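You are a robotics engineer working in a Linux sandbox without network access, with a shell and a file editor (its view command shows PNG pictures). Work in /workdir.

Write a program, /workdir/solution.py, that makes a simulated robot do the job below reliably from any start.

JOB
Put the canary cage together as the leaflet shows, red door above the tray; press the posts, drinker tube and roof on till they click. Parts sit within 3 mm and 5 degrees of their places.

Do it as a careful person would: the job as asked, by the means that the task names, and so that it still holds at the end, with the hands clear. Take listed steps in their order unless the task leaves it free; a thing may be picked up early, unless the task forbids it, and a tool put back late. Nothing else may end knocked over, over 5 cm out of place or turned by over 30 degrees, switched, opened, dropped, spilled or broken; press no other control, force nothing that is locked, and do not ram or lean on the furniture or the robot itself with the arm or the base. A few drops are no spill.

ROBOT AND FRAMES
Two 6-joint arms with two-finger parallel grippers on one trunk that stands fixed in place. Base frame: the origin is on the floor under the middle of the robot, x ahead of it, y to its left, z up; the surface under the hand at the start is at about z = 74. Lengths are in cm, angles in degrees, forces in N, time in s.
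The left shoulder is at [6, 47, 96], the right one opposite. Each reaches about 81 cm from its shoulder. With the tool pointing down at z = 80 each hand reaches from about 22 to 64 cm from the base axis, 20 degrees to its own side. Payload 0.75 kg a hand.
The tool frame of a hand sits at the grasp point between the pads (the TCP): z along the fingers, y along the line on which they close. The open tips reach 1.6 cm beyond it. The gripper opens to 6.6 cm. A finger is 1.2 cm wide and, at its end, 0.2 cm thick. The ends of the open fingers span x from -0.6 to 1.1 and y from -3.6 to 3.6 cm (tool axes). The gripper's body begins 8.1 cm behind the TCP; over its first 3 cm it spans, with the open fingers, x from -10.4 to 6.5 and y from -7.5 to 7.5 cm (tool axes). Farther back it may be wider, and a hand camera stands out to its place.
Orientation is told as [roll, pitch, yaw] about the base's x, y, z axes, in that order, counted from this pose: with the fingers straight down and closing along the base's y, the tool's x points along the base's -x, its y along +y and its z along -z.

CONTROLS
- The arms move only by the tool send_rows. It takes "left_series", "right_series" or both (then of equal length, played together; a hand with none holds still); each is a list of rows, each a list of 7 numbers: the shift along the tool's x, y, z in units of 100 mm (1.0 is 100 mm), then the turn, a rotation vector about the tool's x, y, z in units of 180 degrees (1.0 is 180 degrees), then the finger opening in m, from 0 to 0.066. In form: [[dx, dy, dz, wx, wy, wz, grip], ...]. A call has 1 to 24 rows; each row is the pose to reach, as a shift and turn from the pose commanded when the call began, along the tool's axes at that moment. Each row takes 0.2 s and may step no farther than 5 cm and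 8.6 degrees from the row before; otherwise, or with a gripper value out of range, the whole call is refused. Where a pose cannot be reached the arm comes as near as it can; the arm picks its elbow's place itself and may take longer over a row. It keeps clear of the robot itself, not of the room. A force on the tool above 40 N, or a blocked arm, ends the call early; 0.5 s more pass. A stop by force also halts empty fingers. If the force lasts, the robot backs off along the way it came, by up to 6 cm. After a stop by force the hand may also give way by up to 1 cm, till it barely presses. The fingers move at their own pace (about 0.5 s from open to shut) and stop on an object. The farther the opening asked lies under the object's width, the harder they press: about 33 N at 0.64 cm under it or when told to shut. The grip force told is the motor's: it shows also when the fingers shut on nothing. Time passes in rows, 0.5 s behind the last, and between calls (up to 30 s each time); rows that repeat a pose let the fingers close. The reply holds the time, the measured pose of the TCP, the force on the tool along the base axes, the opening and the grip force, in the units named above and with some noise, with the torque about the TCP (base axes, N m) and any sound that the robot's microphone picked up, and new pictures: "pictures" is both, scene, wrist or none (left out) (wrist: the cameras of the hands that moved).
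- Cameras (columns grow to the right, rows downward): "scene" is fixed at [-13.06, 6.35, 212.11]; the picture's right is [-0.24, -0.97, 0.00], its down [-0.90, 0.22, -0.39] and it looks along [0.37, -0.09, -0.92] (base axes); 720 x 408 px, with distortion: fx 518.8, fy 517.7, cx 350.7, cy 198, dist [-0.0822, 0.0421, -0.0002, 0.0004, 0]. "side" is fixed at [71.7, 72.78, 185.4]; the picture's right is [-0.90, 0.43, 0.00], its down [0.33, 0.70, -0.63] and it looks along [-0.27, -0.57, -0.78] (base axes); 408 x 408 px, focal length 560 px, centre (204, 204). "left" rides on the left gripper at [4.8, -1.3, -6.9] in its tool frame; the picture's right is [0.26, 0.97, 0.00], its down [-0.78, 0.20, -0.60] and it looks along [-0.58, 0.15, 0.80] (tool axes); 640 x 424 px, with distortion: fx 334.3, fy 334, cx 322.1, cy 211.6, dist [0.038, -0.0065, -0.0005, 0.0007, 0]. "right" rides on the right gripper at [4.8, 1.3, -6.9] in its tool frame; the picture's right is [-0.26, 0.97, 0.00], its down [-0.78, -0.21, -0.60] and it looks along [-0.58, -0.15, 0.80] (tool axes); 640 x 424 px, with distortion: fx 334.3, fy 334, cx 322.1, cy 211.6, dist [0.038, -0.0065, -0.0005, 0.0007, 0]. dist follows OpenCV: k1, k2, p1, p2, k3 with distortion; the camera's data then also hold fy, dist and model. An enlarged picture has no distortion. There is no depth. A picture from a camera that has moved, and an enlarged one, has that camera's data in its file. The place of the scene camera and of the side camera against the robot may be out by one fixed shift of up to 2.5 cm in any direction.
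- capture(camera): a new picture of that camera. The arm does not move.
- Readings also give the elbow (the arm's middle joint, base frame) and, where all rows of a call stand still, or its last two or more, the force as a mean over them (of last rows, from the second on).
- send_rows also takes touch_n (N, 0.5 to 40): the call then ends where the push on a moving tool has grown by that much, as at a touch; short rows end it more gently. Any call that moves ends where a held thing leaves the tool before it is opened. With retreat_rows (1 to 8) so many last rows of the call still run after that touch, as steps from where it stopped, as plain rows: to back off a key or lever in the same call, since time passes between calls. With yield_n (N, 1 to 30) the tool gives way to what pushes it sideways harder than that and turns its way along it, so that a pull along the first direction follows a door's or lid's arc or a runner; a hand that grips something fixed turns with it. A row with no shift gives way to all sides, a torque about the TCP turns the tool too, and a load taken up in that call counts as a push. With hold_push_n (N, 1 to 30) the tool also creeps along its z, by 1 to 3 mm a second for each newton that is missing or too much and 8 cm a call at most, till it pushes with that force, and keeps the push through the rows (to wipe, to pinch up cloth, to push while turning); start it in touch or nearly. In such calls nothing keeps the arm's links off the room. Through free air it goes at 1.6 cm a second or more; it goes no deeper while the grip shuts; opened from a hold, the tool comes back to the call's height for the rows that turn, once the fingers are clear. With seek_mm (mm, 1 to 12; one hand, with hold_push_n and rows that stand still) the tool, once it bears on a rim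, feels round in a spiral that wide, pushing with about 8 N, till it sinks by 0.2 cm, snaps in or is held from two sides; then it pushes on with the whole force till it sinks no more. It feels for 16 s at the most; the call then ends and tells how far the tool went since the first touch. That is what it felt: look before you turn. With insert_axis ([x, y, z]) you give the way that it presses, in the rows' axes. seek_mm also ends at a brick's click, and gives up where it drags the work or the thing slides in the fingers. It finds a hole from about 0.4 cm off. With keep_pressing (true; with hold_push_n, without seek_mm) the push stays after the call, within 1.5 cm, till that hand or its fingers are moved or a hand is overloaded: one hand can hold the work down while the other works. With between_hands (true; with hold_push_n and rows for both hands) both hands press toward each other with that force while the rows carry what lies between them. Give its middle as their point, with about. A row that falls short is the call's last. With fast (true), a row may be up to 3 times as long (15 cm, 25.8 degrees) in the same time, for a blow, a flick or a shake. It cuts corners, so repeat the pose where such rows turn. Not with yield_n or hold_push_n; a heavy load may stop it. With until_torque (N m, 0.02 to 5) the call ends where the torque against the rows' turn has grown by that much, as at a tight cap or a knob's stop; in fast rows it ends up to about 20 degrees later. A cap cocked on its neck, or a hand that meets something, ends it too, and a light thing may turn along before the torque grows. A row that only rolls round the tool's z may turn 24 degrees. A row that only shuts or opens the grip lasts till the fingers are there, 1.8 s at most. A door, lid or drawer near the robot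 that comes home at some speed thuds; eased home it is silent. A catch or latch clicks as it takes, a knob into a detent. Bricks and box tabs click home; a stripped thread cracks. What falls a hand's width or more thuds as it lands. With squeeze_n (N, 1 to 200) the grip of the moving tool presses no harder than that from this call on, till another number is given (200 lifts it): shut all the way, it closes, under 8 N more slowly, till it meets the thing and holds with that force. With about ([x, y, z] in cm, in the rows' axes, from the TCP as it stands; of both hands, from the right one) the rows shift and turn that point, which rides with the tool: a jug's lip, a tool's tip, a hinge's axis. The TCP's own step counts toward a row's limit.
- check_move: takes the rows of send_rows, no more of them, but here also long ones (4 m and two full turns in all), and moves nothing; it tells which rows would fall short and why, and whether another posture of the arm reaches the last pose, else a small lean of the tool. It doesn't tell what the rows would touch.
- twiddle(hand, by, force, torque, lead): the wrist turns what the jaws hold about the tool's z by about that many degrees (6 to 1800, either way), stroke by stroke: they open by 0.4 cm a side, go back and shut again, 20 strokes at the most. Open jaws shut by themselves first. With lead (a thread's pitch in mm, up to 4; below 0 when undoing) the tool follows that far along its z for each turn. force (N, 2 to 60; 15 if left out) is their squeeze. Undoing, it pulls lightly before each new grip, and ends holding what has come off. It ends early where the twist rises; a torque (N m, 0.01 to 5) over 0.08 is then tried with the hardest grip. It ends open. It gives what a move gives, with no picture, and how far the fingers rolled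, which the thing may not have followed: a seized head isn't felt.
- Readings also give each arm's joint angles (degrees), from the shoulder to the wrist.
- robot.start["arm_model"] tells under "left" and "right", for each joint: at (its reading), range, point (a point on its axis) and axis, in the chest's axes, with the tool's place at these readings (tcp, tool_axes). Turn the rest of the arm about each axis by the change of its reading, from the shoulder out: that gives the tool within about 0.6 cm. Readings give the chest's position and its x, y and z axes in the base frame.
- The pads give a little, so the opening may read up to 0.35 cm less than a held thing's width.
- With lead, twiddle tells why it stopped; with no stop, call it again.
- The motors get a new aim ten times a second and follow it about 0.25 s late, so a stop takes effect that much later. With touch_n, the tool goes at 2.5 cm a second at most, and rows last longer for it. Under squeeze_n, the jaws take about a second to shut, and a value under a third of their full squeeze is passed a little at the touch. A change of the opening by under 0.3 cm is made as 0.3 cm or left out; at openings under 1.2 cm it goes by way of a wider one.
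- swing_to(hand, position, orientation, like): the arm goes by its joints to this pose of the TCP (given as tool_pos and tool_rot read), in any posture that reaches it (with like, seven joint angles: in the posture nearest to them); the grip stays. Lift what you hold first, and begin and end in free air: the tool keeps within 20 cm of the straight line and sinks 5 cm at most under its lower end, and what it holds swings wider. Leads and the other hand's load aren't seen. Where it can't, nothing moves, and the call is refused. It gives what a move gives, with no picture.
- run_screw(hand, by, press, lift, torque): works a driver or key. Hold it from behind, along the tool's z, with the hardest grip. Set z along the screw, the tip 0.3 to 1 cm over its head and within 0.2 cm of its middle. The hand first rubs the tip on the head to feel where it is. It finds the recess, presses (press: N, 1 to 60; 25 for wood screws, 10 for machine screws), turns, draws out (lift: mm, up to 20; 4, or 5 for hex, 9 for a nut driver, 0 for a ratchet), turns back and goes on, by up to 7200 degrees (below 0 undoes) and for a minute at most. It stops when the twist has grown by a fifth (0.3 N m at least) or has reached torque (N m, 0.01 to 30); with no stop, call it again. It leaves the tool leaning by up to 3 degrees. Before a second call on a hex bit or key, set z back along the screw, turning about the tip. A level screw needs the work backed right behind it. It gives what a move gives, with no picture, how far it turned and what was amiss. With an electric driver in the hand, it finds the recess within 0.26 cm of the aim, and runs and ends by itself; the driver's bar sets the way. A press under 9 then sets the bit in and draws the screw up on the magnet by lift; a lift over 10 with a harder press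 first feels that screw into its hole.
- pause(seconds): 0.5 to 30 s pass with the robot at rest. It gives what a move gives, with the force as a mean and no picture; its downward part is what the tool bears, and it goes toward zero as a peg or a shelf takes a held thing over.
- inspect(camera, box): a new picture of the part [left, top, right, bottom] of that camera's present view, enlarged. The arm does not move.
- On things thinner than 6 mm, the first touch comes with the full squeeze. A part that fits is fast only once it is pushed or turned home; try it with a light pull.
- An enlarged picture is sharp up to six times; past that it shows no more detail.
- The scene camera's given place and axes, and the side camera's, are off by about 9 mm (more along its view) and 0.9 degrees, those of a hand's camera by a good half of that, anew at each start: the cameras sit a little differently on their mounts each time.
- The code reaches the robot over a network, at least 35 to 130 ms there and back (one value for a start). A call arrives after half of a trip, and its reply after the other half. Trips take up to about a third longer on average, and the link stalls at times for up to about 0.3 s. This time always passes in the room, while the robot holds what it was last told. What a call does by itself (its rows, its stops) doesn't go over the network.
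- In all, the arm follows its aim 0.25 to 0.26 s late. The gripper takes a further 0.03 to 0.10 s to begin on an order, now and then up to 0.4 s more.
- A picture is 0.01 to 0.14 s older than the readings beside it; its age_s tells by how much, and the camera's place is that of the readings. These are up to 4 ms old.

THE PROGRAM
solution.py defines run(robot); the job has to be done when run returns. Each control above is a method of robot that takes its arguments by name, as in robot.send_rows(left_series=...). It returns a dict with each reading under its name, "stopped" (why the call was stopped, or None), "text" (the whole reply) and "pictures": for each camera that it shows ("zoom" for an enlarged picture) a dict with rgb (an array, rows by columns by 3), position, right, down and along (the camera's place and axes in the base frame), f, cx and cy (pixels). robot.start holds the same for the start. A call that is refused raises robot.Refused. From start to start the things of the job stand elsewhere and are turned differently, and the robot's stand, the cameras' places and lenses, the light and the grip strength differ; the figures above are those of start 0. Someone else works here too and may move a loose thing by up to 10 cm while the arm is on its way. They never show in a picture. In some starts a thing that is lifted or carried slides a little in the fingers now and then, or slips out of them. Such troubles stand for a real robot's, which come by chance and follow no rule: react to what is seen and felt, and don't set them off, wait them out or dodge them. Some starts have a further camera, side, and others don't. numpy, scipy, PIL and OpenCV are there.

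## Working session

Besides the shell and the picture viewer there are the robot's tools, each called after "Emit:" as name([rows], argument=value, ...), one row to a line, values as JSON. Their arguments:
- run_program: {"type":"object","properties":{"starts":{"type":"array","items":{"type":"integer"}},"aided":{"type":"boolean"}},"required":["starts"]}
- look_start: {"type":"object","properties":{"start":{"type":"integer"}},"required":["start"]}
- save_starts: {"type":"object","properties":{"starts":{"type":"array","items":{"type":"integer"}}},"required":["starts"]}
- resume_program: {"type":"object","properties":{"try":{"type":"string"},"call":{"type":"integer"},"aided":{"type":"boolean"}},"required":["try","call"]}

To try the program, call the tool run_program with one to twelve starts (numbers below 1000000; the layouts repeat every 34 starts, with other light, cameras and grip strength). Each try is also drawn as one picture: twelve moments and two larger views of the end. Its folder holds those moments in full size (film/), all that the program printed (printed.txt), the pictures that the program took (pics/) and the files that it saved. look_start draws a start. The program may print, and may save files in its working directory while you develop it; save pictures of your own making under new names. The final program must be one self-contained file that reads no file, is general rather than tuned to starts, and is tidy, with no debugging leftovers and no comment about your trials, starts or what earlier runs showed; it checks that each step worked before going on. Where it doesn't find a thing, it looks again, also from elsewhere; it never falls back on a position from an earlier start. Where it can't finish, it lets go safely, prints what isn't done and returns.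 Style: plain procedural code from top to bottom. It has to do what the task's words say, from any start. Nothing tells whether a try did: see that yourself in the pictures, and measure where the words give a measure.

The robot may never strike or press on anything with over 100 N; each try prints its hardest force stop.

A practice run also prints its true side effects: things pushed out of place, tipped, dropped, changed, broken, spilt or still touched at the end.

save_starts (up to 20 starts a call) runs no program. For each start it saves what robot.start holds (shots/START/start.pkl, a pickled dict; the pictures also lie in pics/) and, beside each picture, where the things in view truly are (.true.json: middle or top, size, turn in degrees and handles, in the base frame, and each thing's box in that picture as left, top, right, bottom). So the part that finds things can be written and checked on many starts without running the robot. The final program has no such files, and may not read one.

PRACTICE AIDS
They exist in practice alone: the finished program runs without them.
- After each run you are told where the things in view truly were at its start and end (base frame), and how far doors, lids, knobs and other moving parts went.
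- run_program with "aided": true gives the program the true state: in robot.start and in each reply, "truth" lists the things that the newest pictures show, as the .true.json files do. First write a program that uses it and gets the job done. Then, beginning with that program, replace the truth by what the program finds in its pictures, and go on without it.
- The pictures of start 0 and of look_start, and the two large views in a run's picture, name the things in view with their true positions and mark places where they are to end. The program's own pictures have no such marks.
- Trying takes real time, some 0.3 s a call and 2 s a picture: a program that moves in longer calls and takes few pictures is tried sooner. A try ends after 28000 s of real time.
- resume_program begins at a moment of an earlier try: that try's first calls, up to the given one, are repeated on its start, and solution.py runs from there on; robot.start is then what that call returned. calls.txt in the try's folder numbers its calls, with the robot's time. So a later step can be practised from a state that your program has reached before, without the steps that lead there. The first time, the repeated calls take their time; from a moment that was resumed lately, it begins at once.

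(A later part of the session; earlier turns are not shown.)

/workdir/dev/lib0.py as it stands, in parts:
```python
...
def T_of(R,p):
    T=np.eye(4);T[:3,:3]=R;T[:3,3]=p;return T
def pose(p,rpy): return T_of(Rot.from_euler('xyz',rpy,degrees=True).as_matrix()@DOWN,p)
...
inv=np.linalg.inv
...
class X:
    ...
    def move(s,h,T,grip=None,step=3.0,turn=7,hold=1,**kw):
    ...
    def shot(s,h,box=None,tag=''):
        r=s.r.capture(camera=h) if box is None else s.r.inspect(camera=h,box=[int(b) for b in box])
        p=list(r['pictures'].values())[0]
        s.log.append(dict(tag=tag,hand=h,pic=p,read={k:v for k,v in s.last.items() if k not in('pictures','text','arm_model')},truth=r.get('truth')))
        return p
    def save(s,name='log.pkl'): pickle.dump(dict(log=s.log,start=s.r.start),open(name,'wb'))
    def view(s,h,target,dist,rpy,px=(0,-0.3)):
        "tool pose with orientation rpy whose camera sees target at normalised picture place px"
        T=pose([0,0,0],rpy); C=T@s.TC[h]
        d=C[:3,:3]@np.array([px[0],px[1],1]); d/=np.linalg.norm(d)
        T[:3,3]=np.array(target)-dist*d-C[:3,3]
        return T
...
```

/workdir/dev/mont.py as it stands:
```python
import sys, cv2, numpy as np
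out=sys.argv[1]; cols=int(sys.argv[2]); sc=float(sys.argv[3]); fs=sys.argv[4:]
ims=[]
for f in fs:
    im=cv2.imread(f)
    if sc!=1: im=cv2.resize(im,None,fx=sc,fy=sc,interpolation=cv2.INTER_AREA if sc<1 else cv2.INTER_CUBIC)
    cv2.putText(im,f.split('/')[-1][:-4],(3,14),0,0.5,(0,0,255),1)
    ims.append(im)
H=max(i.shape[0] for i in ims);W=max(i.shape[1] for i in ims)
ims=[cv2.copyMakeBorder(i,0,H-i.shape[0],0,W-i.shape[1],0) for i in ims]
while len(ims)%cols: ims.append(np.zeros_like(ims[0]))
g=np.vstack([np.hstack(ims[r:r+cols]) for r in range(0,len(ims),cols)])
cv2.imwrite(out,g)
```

View /workdir/dev/ortho0.png

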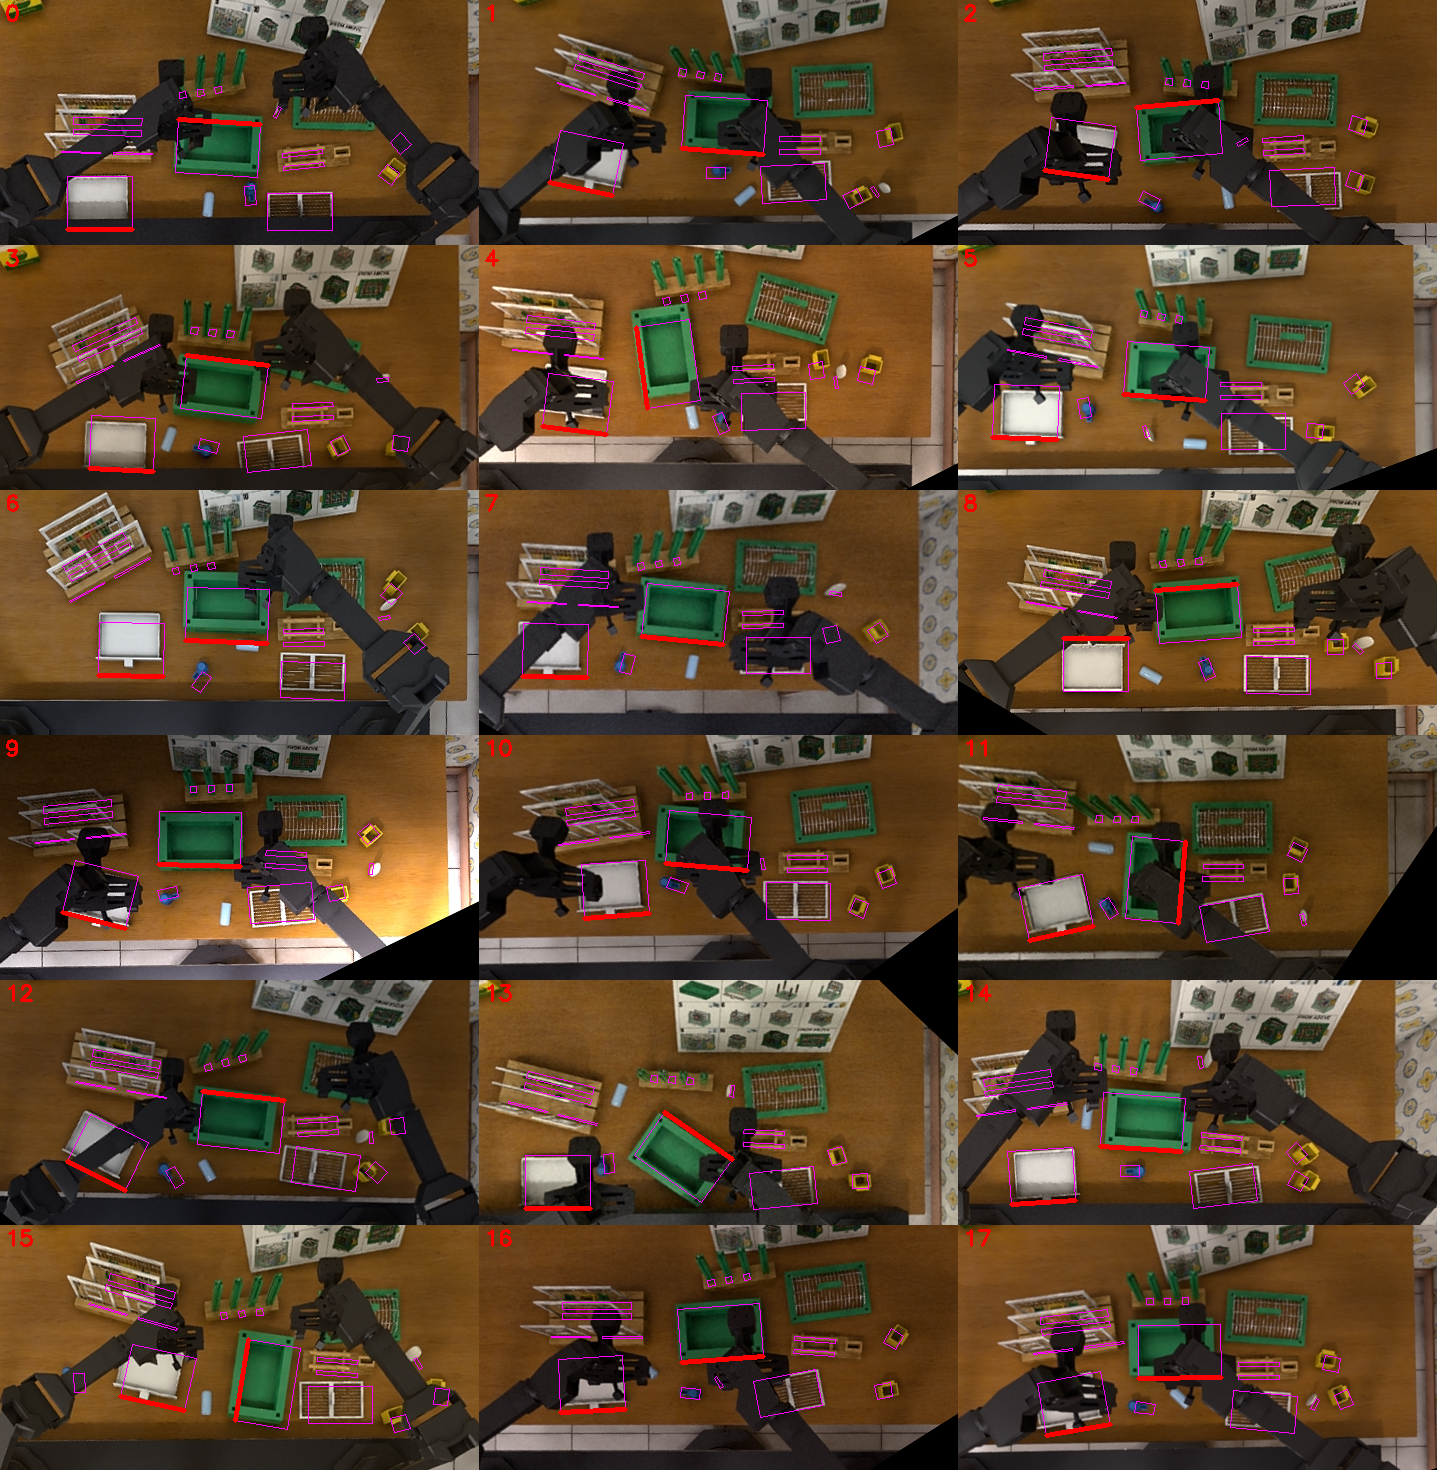

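View /workdir/dev/ortho1.png

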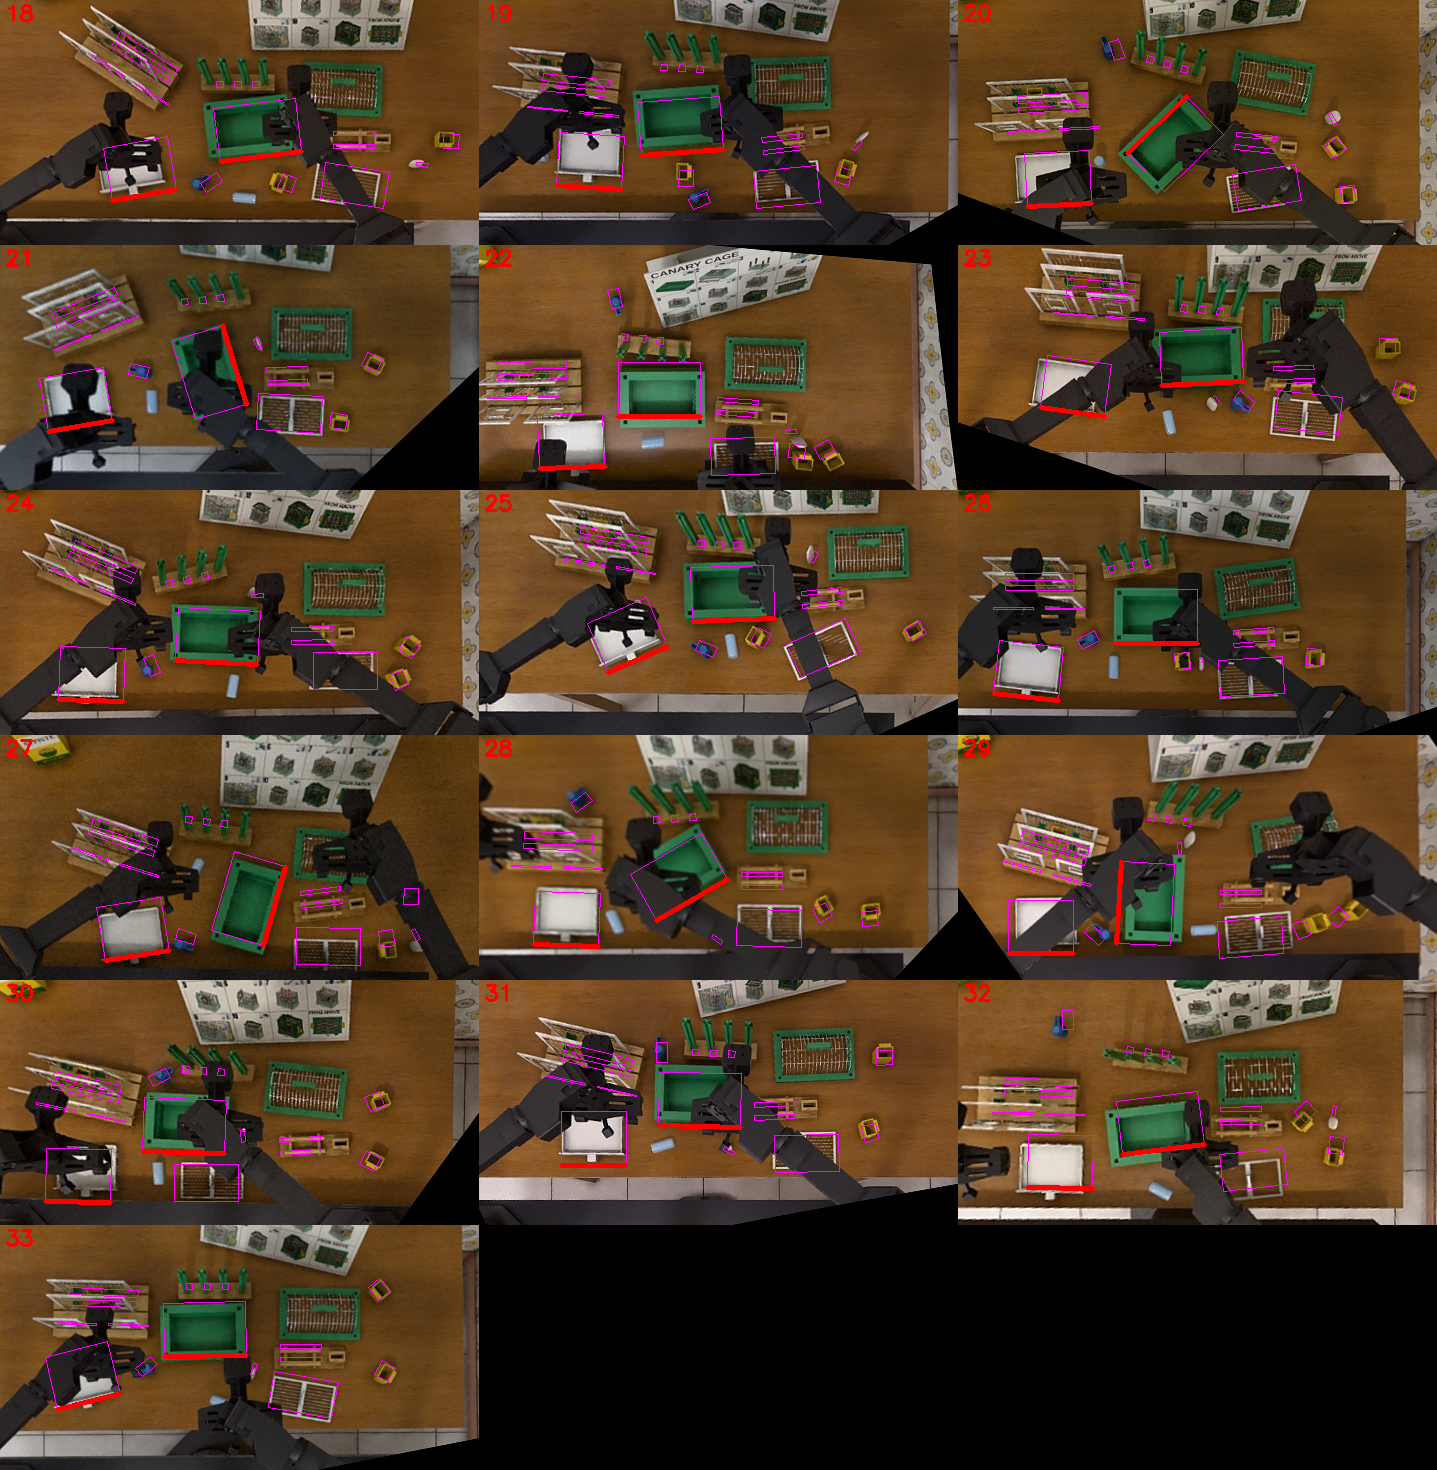

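```bash
cd /workdir; cat > dev/kin0.py <<'E'
import numpy as np
from lib0 import *
L1,L2,L3,OFF=np.hypot(30,6),30.0,20.0,np.degrees(np.arctan2(6,30))
def R_(ax,d): return Rot.from_euler(ax,d,degrees=True).as_matrix()
def fk(h,q):
    s=-1 if h=='left' else 1
    R=R_('z',s*q[0])@R_('y',q[1]); p=np.array([6,-47*s,96.])+R@[6,0,30]
    R=R@R_('y',q[2]); p=p+R@[0,0,30]
    R=R@R_('z',s*q[3])@R_('y',q[4])@R_('z',s*q[5]); p=p+R@[0,0,L3]
    return T_of(R,p)
LO=np.array([-175,-104,2,-175,-105,-175]);HI=np.array([175,70,178,175,126,175])
def ik(h,T,flip=False):
    s=-1 if h=='left' else 1
    w=T[:3,3]-L3*T[:3,2]-[6,-47*s,96.]
    d=np.linalg.norm(w)
    if d>L1+L2-1e-3: return None,d
    q1=np.degrees(np.arctan2(w[1],w[0])); r=np.hypot(w[0],w[1])
    bend=np.degrees(np.arccos((d*d-L1*L1-L2*L2)/(2*L1*L2)))
    up=np.degrees(np.arctan2(r,w[2])-np.arccos((L1*L1+d*d-L2*L2)/(2*L1*d)))
    q2=up-OFF;q3=bend+OFF
    a,b,c=Rot.from_matrix((R_('z',q1)@R_('y',q2+q3)).T@T[:3,:3]).as_euler('ZYZ',degrees=True)
    if flip: a,b,c=(a+360)%360-180,-b,(c+360)%360-180
    return np.array([s*q1,q2,q3,s*a,b,s*c]),d
def q6(r,h): return np.delete(np.array(r[h+'_joint angles'],float),2)
E
cat > dev/t.py <<'E'
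import sys; sys.path.insert(0,'dev')
from kin0 import *
import json
for i in range(4):
    s=pickle.load(open(f'shots/{i}/start.pkl','rb'))
    for h in('left','right'):
        q=np.delete(s['arm_model'][h]['at'],2);T=pose(s[h+'_tool_pos'],s[h+'_tool_rot'])
        F=fk(h,q);print(h,(inv(T)@F)[:3,3].round(2),Rot.from_matrix((inv(T)@F)[:3,:3]).as_rotvec(degrees=True).round(2),(ik(h,T)[0]-q).round(2))
for i in range(34):
    t=json.load(open(f'shots/{i}/pics/000_scene.true.json'))['things']
    P=[np.array(x['centre'][:2]) for x in t if x['name']=='corner post'];P.append(2*P[2]-P[1]);yaw=[x['yaw'] for x in t if x['name']=='corner post'][0]
    out=[]
    for p in P:
        best=[]
        for h,sh in(('L',47),('R',-47)):
            for k in range(4):
                a=np.radians(yaw+90*k);u=np.array([np.cos(a),np.sin(a),0])
                for tilt in (45,60,75):
                    z=u*np.sin(np.radians(tilt))-[0,0,np.cos(np.radians(tilt))]
                    w=np.r_[p,90]-20*z-[6,sh,96]
                    best.append((np.linalg.norm(w).round(1).item(),h,k,tilt))
        out.append((min(b for b in best if b[3]==45)[0],min(b for b in best if b[3]==60)[0],min(best)[0]))
    c=[x for x in t if x['name']=='clip panel'][0];a=np.radians(c['yaw']);u=np.array([np.cos(a),np.sin(a),0]);n=np.array([-u[1],u[0],0])
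    w=lambda off,tilt:np.linalg.norm(np.r_[c['centre'][:2],90]+off*u-20*(-u*np.sin(np.radians(tilt))-[0,0,np.cos(np.radians(tilt))])-[6,47,96]).round(1)
    print(i,out,'| clip',c['centre'][:2],c['yaw'],'plane',abs(n@(np.array(c['centre'])-[6,47,96])).round(1),w(0,0),w(0,30),w(0,45),w(0,60),w(6,45))
E
python3 dev/t.py
```

```text
left [-0.03 -0.03  0.03] [-0.    0.09  0.08] [ 0.04 -0.13  0.14 -0.08 -0.05  0.11]
right [-0.04  0.05  0.05] [-0.01  0.09 -0.06] [ 0.01 -0.17  0.12 -0.06 -0.01  0.07]
left [-0.02 -0.02  0.06] [-0.02  0.01  0.06] [ 0.   -0.1   0.07 -0.    0.01  0.06]
right [-0.03  0.03  0.05] [ 0.04  0.01 -0.06] [-0.03 -0.1   0.03  0.02  0.04  0.04]
left [-0.   -0.02  0.03] [-0.    0.02  0.02] [-0.01 -0.05  0.01 -0.02  0.02  0.01]
right [-0.03  0.04  0.04] [ 0.02  0.07 -0.06] [ 0.02 -0.14  0.1  -0.05 -0.02  0.07]
left [-0.01 -0.02  0.04] [0.   0.01 0.07] [-0.   -0.04 -0.01 -0.01  0.05  0.06]
right [-0.01  0.06  0.04] [-0.05  0.01 -0.02] [-0.02 -0.07  0.01 -0.04  0.09 -0.  ]
0 [(54.5, 52.1, 50.8), (56.8, 54.1, 52.6), (53.5, 50.6, 49.0), (50.5, 47.4, 45.7)] | clip [46.4, 25.2] 89.0 plane 40.8 48.0 43.7 42.2 41.1 41.6
1 [(61.4, 59.0, 57.5), (58.4, 56.2, 55.0), (54.5, 52.2, 50.9), (50.8, 48.2, 46.9)] | clip [61.7, 18.5] 73.0 plane 61.6 64.1 62.6 62.2 62.1 62.8
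2 [(58.6, 56.4, 55.2), (54.6, 52.2, 50.9), (50.9, 48.3, 46.9), (47.3, 44.5, 43.0)] | clip [65.0, 21.9] 94.0 plane 57.1 65.6 61.3 59.6 58.5 58.4
3 [(57.9, 55.3, 53.8), (57.0, 54.7, 53.4), (53.6, 51.4, 50.2), (49.7, 47.2, 45.9)] | clip [55.2, 25.9] 114.0 plane 36.4 55.3 48.0 45.0 42.7 41.9
4 [(64.3, 62.1, 60.8), (62.9, 59.9, 58.1), (60.2, 57.1, 55.3), (57.9, 54.7, 52.8)] | clip [58.5, 32.3] 84.0 plane 53.7 56.3 54.9 54.6 54.5 55.5
5 [(58.8, 55.8, 54.1), (61.4, 59.0, 57.4), (58.3, 56.1, 54.8), (54.8, 52.5, 51.3)] | clip [57.3, 27.2] 79.0 plane 54.1 56.7 55.3 54.9 54.8 55.7
6 [(56.8, 54.5, 53.2), (59.9, 57.5, 56.1), (57.4, 54.5, 52.8), (54.5, 51.4, 49.6)] | clip [62.8, 28.9] 119.0 plane 40.9 61.2 54.0 50.9 48.7 47.7
7 [(55.6, 53.3, 52.0), (59.2, 57.0, 55.7), (61.1, 58.3, 56.7), (58.0, 55.1, 53.4)] | clip [57.1, 28.6] 87.0 plane 52.0 56.1 53.5 52.6 52.2 52.8
8 [(59.6, 56.9, 55.4), (56.3, 53.4, 51.8), (53.4, 50.4, 48.6), (50.8, 47.6, 45.8)] | clip [55.4, 22.0] 80.0 plane 53.0 57.1 54.5 53.6 53.2 53.8
9 [(64.8, 62.4, 61.0), (62.8, 60.0, 58.5), (59.6, 56.7, 55.1), (56.7, 53.7, 51.9)] | clip [60.2, 33.6] 96.0 plane 52.5 57.6 54.5 53.4 52.7 53.1
10 [(61.5, 58.8, 57.3), (58.1, 55.3, 53.7), (55.1, 52.1, 50.4), (52.5, 49.3, 47.5)] | clip [60.0, 21.6] 98.0 plane 49.9 61.3 56.0 53.9 52.4 52.1
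11 [(48.6, 45.7, 44.0), (51.8, 49.1, 47.6), (55.4, 52.9, 51.5), (59.2, 56.8, 55.5)] | clip [64.4, 34.6] 84.0 plane 59.4 61.3 60.6 60.5 60.5 61.5
12 [(55.0, 51.9, 50.1), (52.5, 49.2, 47.4), (50.2, 46.8, 44.9), (48.4, 44.9, 42.8)] | clip [58.2, 20.0] 80.0 plane 56.1 60.4 57.7 56.8 56.2 56.7
13 [(51.9, 49.2, 47.8), (55.6, 53.2, 51.8), (54.4, 52.1, 50.8), (51.2, 48.9, 47.8)] | clip [51.6, 32.5] 76.0 plane 47.8 49.9 49.6 49.7 50.0 51.4
14 [(47.0, 43.8, 42.0), (49.7, 46.7, 45.0), (52.9, 50.0, 48.5), (56.3, 53.6, 52.2)] | clip [52.9, 38.6] 98.0 plane 45.3 49.7 46.9 46.0 45.5 46.3
15 [(52.5, 49.7, 48.1), (49.3, 46.3, 44.6), (46.5, 43.3, 41.5), (44.1, 40.7, 38.8)] | clip [63.1, 15.7] 74.0 plane 63.5 66.6 64.7 64.0 63.7 64.3
16 [(57.2, 54.0, 52.1), (54.9, 51.6, 49.7), (53.0, 49.5, 47.5), (51.5, 47.9, 45.9)] | clip [57.7, 22.4] 90.0 plane 51.7 58.9 54.9 53.4 52.4 52.5
17 [(60.3, 57.9, 56.6), (58.9, 56.4, 55.0), (55.4, 52.7, 51.2), (52.1, 49.2, 47.6)] | clip [54.6, 22.8] 97.0 plane 45.3 56.1 50.8 48.7 47.2 47.0
18 [(55.5, 53.0, 51.6), (51.9, 49.3, 47.8), (48.6, 45.7, 44.1), (45.6, 42.5, 40.8)] | clip [65.3, 14.2] 57.0 plane 67.6 69.2 70.1 70.7 71.2 72.5
19 [(59.8, 57.1, 55.6), (62.5, 60.2, 58.9), (58.7, 56.2, 54.8), (55.1, 52.4, 50.9)] | clip [57.8, 28.0] 84.0 plane 53.5 56.9 54.8 54.1 53.8 54.5
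20 [(60.8, 57.6, 55.7), (61.0, 58.4, 56.9), (57.6, 55.0, 53.6), (54.3, 51.9, 50.6)] | clip [52.9, 29.0] 93.0 plane 45.9 52.1 48.4 47.0 46.2 46.6
21 [(63.4, 61.1, 59.8), (63.5, 60.7, 59.0), (60.6, 57.6, 55.9), (57.9, 54.7, 52.9)] | clip [63.8, 31.7] 112.0 plane 47.9 61.4 55.6 53.2 51.5 51.0
22 [(47.1, 44.0, 42.4), (50.2, 47.4, 45.8), (53.6, 50.9, 49.5), (57.0, 54.5, 53.2)] | clip [46.6, 40.4] 91.0 plane 40.5 43.5 42.1 41.9 41.9 43.2
23 [(59.2, 56.8, 55.4), (55.6, 53.0, 51.5), (52.2, 49.4, 47.8), (49.0, 46.0, 44.3)] | clip [69.1, 15.3] 86.0 plane 65.2 72.0 68.3 67.0 66.0 66.0
24 [(52.3, 49.8, 48.5), (55.8, 53.1, 51.6), (56.4, 53.5, 51.8), (53.6, 50.5, 48.7)] | clip [61.4, 25.8] 67.0 plane 59.3 60.9 61.6 62.0 62.5 63.8
25 [(61.6, 59.0, 57.6), (58.2, 55.4, 53.9), (55.0, 52.1, 50.4), (52.1, 49.0, 47.2)] | clip [67.6, 17.3] 81.0 plane 65.5 69.8 67.2 66.2 65.7 66.0
26 [(53.5, 51.1, 49.8), (57.5, 55.3, 54.1), (60.6, 58.2, 56.9), (59.4, 56.5, 54.9)] | clip [56.0, 32.5] 90.0 plane 50.0 53.9 51.5 50.7 50.2 51.0
27 [(56.9, 54.2, 52.7), (58.0, 55.6, 54.3), (55.0, 52.8, 51.6), (51.1, 48.7, 47.4)] | clip [53.1, 20.5] 72.0 plane 53.0 55.8 54.2 53.7 53.6 54.4
28 [(56.4, 54.2, 52.9), (59.9, 57.6, 56.2), (56.6, 53.9, 52.4), (53.2, 50.4, 48.8)] | clip [52.1, 33.1] 88.0 plane 46.6 50.1 48.0 47.3 47.0 47.9
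29 [(58.0, 55.2, 53.7), (57.3, 54.9, 53.6), (54.3, 52.1, 50.9), (50.5, 48.2, 46.9)] | clip [50.2, 28.1] 74.0 plane 47.7 50.1 49.2 49.1 49.2 50.4
30 [(55.6, 53.0, 51.5), (57.8, 55.4, 54.1), (54.9, 52.7, 51.5), (50.9, 48.5, 47.2)] | clip [51.9, 30.8] 78.0 plane 48.3 50.6 49.7 49.6 49.7 50.9
31 [(58.9, 56.5, 55.2), (55.2, 52.6, 51.2), (51.8, 49.0, 47.5), (48.6, 45.7, 44.0)] | clip [59.3, 21.9] 77.0 plane 57.6 60.6 58.7 58.2 57.9 58.7
32 [(56.4, 53.4, 51.8), (59.5, 56.7, 55.1), (60.9, 58.6, 57.4), (57.2, 54.9, 53.6)] | clip [51.8, 32.6] 89.0 plane 46.0 50.0 47.6 46.8 46.4 47.2
33 [(62.3, 59.8, 58.3), (62.3, 59.8, 58.3), (58.9, 56.1, 54.6), (55.6, 52.7, 51.1)] | clip [61.4, 26.3] 88.0 plane 56.1 60.8 57.9 56.9 56.2 56.7
```

```bash
cd /workdir
cat > solution.py <<'E'
import sys; sys.path.insert(0,'/workdir/dev')
from kin0 import *
def low(T):
    P=np.array([[x,y,-8.1,1] for x in(-10.4,7.5) for y in(-7.5,7.5)]+[[0,3.6,1.6,1],[0,-3.6,1.6,1],[7.5,0,-5,1]])
    return (P@T.T)[:,2].min()
def okpath(h,A,B):
    D=inv(A)@B;w=Rot.from_matrix(D[:3,:3]).as_rotvec();q0=None
    for s in np.linspace(0,1,25):
        T=A@T_of(Rot.from_rotvec(w*s).as_matrix(),D[:3,3]*s)
        q,d=ik(h,T)
        if q is None or d>59 or (q<LO+3).any() or (q>HI-3).any() or q[4]<15 or low(T)<93.5: return False
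        if q0 is not None and abs(q-q0).max()>30: return False
        q0=q
    return True
def run(robot):
    x=X(robot); rng=np.random.default_rng(1)
    c=np.array([t['centre'] for t in robot.start['truth'] if t['name']=='cage base'][0])
    x.move('left',pose([32,48,108],[0,0,0]))
    for h in('right','left'):
        n=0
        while n<24:
            rpy=[rng.uniform(-45,45),rng.uniform(-45,35),rng.uniform(-130,130)]
            T=x.view(h,c,rng.uniform(26,42),rpy,(rng.uniform(-.25,.25),rng.uniform(-.35,-.15)))
            if not okpath(h,x.cmd[h],T): continue
            x.move(h,T,hold=2); x.shot(h,tag='base'); x.log[-1]['cmd']=T; n+=1
        sg=1 if h=='left' else -1
        T=x.cmd[h].copy(); T[2,3]=max(T[2,3],104); T[1,3]+=sg*10; x.move(h,T)
        x.move(h,pose([32,48*sg,108],[0,0,0]))
    x.save()
E
```

```text
(no output)
```

Emit:
run_program(starts=[24,7], aided=true)

```text
start 24: the program ran to its end; ended at 189 s after 105 calls; force stops 0; side effects: none; picture: runs/006_start24/film.png
truly, at the start (base frame, cm): cage base middle [39.6, -5.4, 76.3], turned -93.0 degrees; dirt tray middle [29.0, 29.5, 75.0], turned -92.0 degrees; floor grille middle [29.8, -40.8, 75.1], turned -90.0 degrees; door panel middle [58.6, 27.0, 81.5], turned -113.0 degrees; clip panel middle [61.4, 25.8, 81.5], turned 67.0 degrees; end panel middle [56.1, 35.9, 81.5], turned -113.0 degrees; end panel middle [50.5, 22.6, 81.5], turned -113.0 degrees; perch middle [37.8, -31.5, 75.8], turned 1.0 degrees; perch middle [41.4, -31.5, 75.8], turned 1.0 degrees; cuttlebone middle [50.8, -16.4, 77.5], turned -86.0 degrees; seed feeder middle [36.2, -58.5, 76.0], turned -127.0 degrees; seed feeder middle [27.3, -55.7, 76.0], turned -156.0 degrees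; drinker foot middle [31.4, 12.9, 76.1], turned -70.0 degrees; corner post middle [54.1, 8.0, 83.0], turned -78.0 degrees; corner post middle [55.2, 3.1, 83.0], turned -78.0 degrees; corner post middle [56.3, -1.8, 83.0], turned -78.0 degrees
truly, at the end (base frame, cm): cage base middle [39.6, -5.4, 76.3], turned -93.0 degrees; dirt tray middle [29.0, 29.5, 75.0], turned -92.0 degrees; floor grille middle [29.8, -40.8, 75.1], turned -90.0 degrees; door panel middle [58.6, 27.0, 81.5], turned -113.0 degrees; clip panel middle [61.4, 25.8, 81.5], turned 67.0 degrees; end panel middle [56.1, 35.9, 81.5], turned -113.0 degrees; end panel middle [50.5, 22.6, 81.5], turned -113.0 degrees; perch middle [37.8, -31.5, 75.8], turned 1.0 degrees; perch middle [41.4, -31.5, 75.8], turned 1.0 degrees; cuttlebone middle [50.8, -16.4, 77.5], turned -86.0 degrees; seed feeder middle [36.2, -58.5, 76.0], turned -127.0 degrees; seed feeder middle [27.3, -55.7, 76.0], turned -156.0 degrees; drinker foot middle [31.4, 12.9, 76.1], turned -70.0 degrees; corner post middle [54.1, 8.0, 83.0], turned -78.0 degrees; corner post middle [55.2, 3.1, 83.0], turned -78.0 degrees; corner post middle [56.3, -1.8, 83.0], turned -78.0 degrees
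] [ 0.1  0.  -0. ] F [-5.0, 7.7, -3.6] w 6.61 
left to [39.83  2.63 98.48] [-39.    2.9 -12.9] err [-0.12 -0.11  0.57] [-0.2 -0.5 -0.2] F [1.3, -0.7, 2.4] w 6.61 
left to [ 30.26   3.74 107.34] [-14.8   6.7   4.5] err [ 0.21  0.18 -1.12] [ 1.4  0.5 -0.2] F [-0.9, 1.3, -3.6] w 6.61 
left to [ 37.45  -2.92 106.3 ] [  6.1  27.7 107.4] err [0.08 0.18 0.1 ] [-0.1 -0.3 -0.1] F [-4.8, 7.2, -2.4] w 6.61 
left to [ 33.1   11.16 101.53] [-18.1  -1.8 -17.5] err [-0.15 -0.29 -0.36] [ 0.2  0.7 -0.1] F [4.9, -6.3, 1.8] w 6.61 
left to [ 37.84   8.01 100.33] [-26.2  -4.2 -46.9] err [-0.23 -0.01  0.07] [-0.   0.3 -0. ] F [-3.1, 1.8, -1.0] w 6.61 
left to [ 36.66   7.02 107.1 ] [  20.    10.  -128.1] err [ 0.14 -0.13 -0.51] [-0.8  0.1  0.3] F [5.1, -8.0, 3.6] w 6.61 
left to [25.37 12.16 98.67] [  1.1 -26.7 -68.9] err [ 0.18 -0.08 -0.01] [ 0.5  0.1 -0.5] F [2.8, -5.1, 1.2] w 6.61 
left to [39.57 -0.28 98.73] [-18.2  21.   20.8] err [-0.36 -0.21  0.04] [ 0.3 -0.2 -0.4] F [-9.4, 9.2, -3.5] w 6.61 
left to [27.66  6.28 95.6 ] [  4.  -26.  -32.7] err [ 0.14 -0.07 -0.49] [ 0.8  0.4 -0.3] F [2.2, -7.3, -0.2] w 6.61 
left to [ 31.92  14.11 101.98] [-11.  -22.9 -68.1] err [-0.29  0.05 -0.47] [-0.4  0.4  0.2] F [-3.1, 0.5, -3.6] w 6.61 
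left to [33.31 16.81 99.24] [-41.4  20.2   6.9] err [-0.02 -0.12 -0.04] [-0.1 -0.5 -0.6] F [4.3, -2.1, -0.3] w 6.61 
left to [ 42.53  12.47 103.42] [-18.5  -6.9 -64.8] err [0.11 0.14 0.03] [-0.4 -0.   0.6] F [-9.2, 6.5, -3.7] w 6.61 
left to [ 27.     1.66 100.76] [-41.5   8.4  41.1] err [ 0.07 -0.06  0.02] [-0.3 -0.4 -0.2] F [3.0, -3.9, 1.8] w 6.61 
left to [ 31.59   2.69 103.54] [-12.8 -10.1 -53.7] err [-0.06  0.19  0.02] [0.1 0.2 0.5] F [-5.0, 8.2, -3.7] w 6.61 
left to [27.   -2.88 96.23] [-1.  -8.6 11.8] err [ 0.03  0.2  -0.02] [ 0.5 -0.3 -0.5] F [-3.7, 11.2, -2.3] w 6.61 
left to [39.46 -2.24 95.98] [ 4.5 25.8 96.6] err [-0.15 -0.17 -1.22] [ 0.3 -0.8 -0.3] F [7.5, -10.4, 0.8] w 6.61 
left to [37.47 -1.01 97.47] [-18.9  15.7  13.2] err [0.06 0.16 0.02] [0.5 0.1 0.9] F [-7.9, 8.2, -3.5] w 6.61 
left to [35.49  0.22 98.97] [-13.3  -7.7 -61.3] err [ 0.31  0.01 -1.06] [-0.1  1.1  0.4] F [8.5, -10.9, 2.7] w 6.61 
left to [24.53  9.03 96.08] [  2.9 -30.4 -52.7] err [ 0.02  0.04 -0.25] [ 0.3  0.2 -0.2] F [3.0, -5.9, -0.5] w 6.61 
left to [ 24.53  19.03 104.  ] [  2.9 -30.4 -52.7] err [-0.14 -0.37  0.18] [-0.2 -0.5  0.1] F [1.8, -4.7, 2.1] w 6.61 
left to [ 32.  48. 108.] [0. 0. 0.] err [-0.36 -0.18 -0.18] [-1.2  0.3 -0.1] F [-4.2, -1.0, -4.4] w 6.61

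start 7: the program ran to its end; ended at 176 s after 103 calls; force stops 0; side effects: none; picture: runs/006_start7/film.png
truly, at the start (base frame, cm): cage base middle [45.7, -2.2, 76.3], turned -96.0 degrees; dirt tray middle [35.5, 33.8, 75.0], turned -91.0 degrees; floor grille middle [34.2, -28.1, 75.1], turned -90.0 degrees; door panel middle [54.1, 28.8, 81.5], turned -93.0 degrees; clip panel middle [57.1, 28.6, 81.5], turned 87.0 degrees; end panel middle [48.7, 36.3, 81.5], turned -93.0 degrees; end panel middle [47.9, 21.9, 81.5], turned -93.0 degrees; perch middle [42.4, -23.7, 75.8], turned 1.0 degrees; perch middle [46.0, -23.7, 75.8], turned 1.0 degrees; cuttlebone middle [51.3, -44.0, 77.5], turned 83.0 degrees; seed feeder middle [40.0, -42.8, 76.0], turned -166.0 degrees; seed feeder middle [40.5, -55.6, 76.0], turned 35.0 degrees; drinker foot middle [31.8, 13.9, 76.1], turned -106.0 degrees; corner post middle [58.9, 10.1, 83.0], turned -82.0 degrees; corner post middle [59.6, 5.2, 83.0], turned -82.0 degrees; corner post middle [60.3, 0.2, 83.0], turned -82.0 degrees
truly, at the end (base frame, cm): cage base middle [45.7, -2.2, 76.3], turned -96.0 degrees; dirt tray middle [35.5, 33.8, 75.0], turned -91.0 degrees; floor grille middle [34.2, -28.1, 75.1], turned -90.0 degrees; door panel middle [54.1, 28.8, 81.5], turned -93.0 degrees; clip panel middle [57.1, 28.6, 81.5], turned 87.0 degrees; end panel middle [48.7, 36.3, 81.5], turned -93.0 degrees; end panel middle [47.9, 21.9, 81.5], turned -93.0 degrees; perch middle [42.4, -23.7, 75.8], turned 1.0 degrees; perch middle [46.0, -23.7, 75.8], turned 1.0 degrees; cuttlebone middle [51.3, -44.0, 77.5], turned 83.0 degrees; seed feeder middle [40.0, -42.8, 76.0], turned -166.0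 degrees; seed feeder middle [40.5, -55.6, 76.0], turned 35.0 degrees; drinker foot middle [31.8, 13.9, 76.1], turned -106.0 degrees; corner post middle [58.9, 10.1, 83.0], turned -82.0 degrees; corner post middle [59.6, 5.2, 83.0], turned -82.0 degrees; corner post middle [60.3, 0.2, 83.0], turned -82.0 degrees
[  4.  -26.  -32.7] err [ 0.12  0.41 -0.01] [ 0.3 -0.  -0.2] F [-2.2, 5.9, -2.2] w 6.6 
left to [ 37.82  17.49 102.04] [-11.  -22.9 -68.1] err [-0.35  0.08 -0.07] [-0.1  0.1  0.1] F [-5.4, 2.3, -1.5] w 6.6 
left to [39.31 19.97 99.47] [-41.4  20.2   6.9] err [-0.01 -0.18  0.37] [-0.5 -0.7 -0.7] F [1.2, -0.1, 1.2] w 6.6 
left to [ 33.     4.73 100.98] [-41.5   8.4  41.1] err [ 0.02  0.37 -0.01] [ 0.1 -0.3  0.4] F [-1.4, 4.0, -0.1] w 6.6 
left to [ 37.46   5.99 103.67] [-12.8 -10.1 -53.7] err [0.07 0.14 0.1 ] [0.  0.3 0.7] F [-6.8, 7.2, -1.9] w 6.6 
left to [32.96  0.14 96.34] [-1.  -8.6 11.8] err [0.17 0.23 0.01] [ 0.2 -0.3  0.1] F [-3.9, 9.2, -1.6] w 6.6 
left to [45.73  0.89 96.16] [ 4.5 25.8 96.6] err [-0.11 -0.22  0.42] [-0.5  0.1 -0.8] F [1.4, -1.3, 1.0] w 6.6 
left to [ 30.65   6.8  101.26] [-30.3  14.   52.8] err [ 0.21 -0.23 -0.54] [ 0.3 -0.3  0.4] F [4.3, -5.3, 1.0] w 6.6 
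left to [53.87  8.19 98.7 ] [  4.   34.4 111.2] err [-0.38  0.03 -0.17] [-0.  -0.1 -0.2] F [-5.4, 3.1, -0.2] w 6.6 
left to [44.79  6.4  97.96] [-26.8  32.9  79.8] err [ 0.04  0.04 -0.76] [ 0.8 -0.5  0.8] F [6.1, -5.5, -0.6] w 6.6 
left to [45.4  17.63 97.41] [-22.1 -17.4 -59.2] err [-0.21 -0.17  0.01] [-0.5  0.3  0.2] F [-5.9, 2.7, -0.9] w 6.6 
left to [ 47.84  13.84 102.14] [-28.9  33.9  20.9] err [-0.25 -0.14  0.06] [ 0.   0.2 -0.3] F [-8.1, 3.0, -1.4] w 6.6 
left to [21.19  0.52 97.22] [ 31.5 -23.8 -52. ] err [0.3  0.21 0.04] [ 0.6 -0.   0.2] F [0.2, 7.2, -1.0] w 6.6 
left to [38.28  2.02 97.1 ] [  28.7   26.7 -117.4] err [-0.19  0.08  0.14] [-0.1  0.4 -0.2] F [-3.8, 7.7, -1.7] w 6.6 
left to [39.39 12.39 98.18] [-14.  -18.4 -51. ] err [ 0.07 -0.2  -0.56] [ 0.1  0.5 -0.7] F [4.9, -4.1, 0.7] w 6.6 
left to [ 27.43   9.62 100.17] [ 38.9 -12.2 -74. ] err [0.12 0.23 0.32] [ 0.3 -0.3  0.1] F [0.3, 0.1, 2.2] w 6.6 
left to [ 30.09   4.25 104.71] [-25.4 -12.6  -2.7] err [ 0.09 -0.14 -0.64] [ 1.2  0.2 -0.4] F [2.9, -5.5, 0.4] w 6.6 
left to [34.89 -1.95 99.14] [-18.4  -7.4  24.7] err [ 0.27  0.35 -0.02] [ 0.4 -0.4  0.1] F [-2.8, 6.6, -2.1] w 6.6 
left to [27.73 -2.05 99.51] [-37.5  -8.   40.3] err [ 0.27 -0.17 -0.61] [ 0.8 -1.  -0.2] F [1.3, -7.1, 0.4] w 6.6 
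left to [46.19 -0.7  96.56] [-8.9 20.  80.6] err [ 0.05 -0.07  0.06] [-0.3 -0.3 -0.2] F [-5.3, 7.7, -1.7] w 6.6 
left to [ 46.19   9.3  104.  ] [-8.9 20.  80.6] err [ 0.18 -0.18 -0.83] [ 0.7 -0.4  0.5] F [7.7, -7.0, 2.5] w 6.6 
left to [ 32.  48. 108.] [0. 0. 0.] err [-0.26 -0.21 -0.27] [-1.  -0.1  0. ] F [5.0, 0.2, 2.6] w 6.6
```

```bash
cd /workdir; cat > dev/t.py <<'E'
import pickle,numpy as np,cv2
ims=[]
for i in [0,1,4,5,9,11,13,16,20,21,22,27]:
    s=pickle.load(open(f'shots/{i}/start.pkl','rb'))
    row=[]
    for c in('scene','left','right'):
        im=cv2.GaussianBlur(s['pictures'][c]['rgb'].astype('f4'),(0,0),0.8)
        L=np.log(im+6);a=L[...,0]-L[...,1];b=L[...,2]-L[...,1]
        u=((a+1.5)*80).astype(int).clip(0,199);v=((b+2)*60).astype(int).clip(0,179)
        k=(v*200+u).ravel();n=np.bincount(k,minlength=36000)
        o=np.stack([np.bincount(k,im[...,j].ravel(),36000)/np.maximum(n,1) for j in(2,1,0)],1)
        o[n<2]=235
        o=o.reshape(180,200,3).astype('u1').copy()
        for t in np.arange(-1.5,1,.5): o[::4,int((t+1.5)*80)]=(0,0,0) if t else (0,0,255)
        for t in np.arange(-2,1,.5): o[int((t+2)*60),::4]=(0,0,0) if t else (0,0,255)
        cv2.putText(o,f'{i}{c}',(2,12),0,.4,(0,0,255))
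        row.append(o)
    ims.append(np.hstack(row))
cv2.imwrite('dev/o.png',np.vstack([np.hstack(ims[k:k+3]) for k in range(0,12,3)]))
E
python3 dev/t.py
```

```text
(no output)
```

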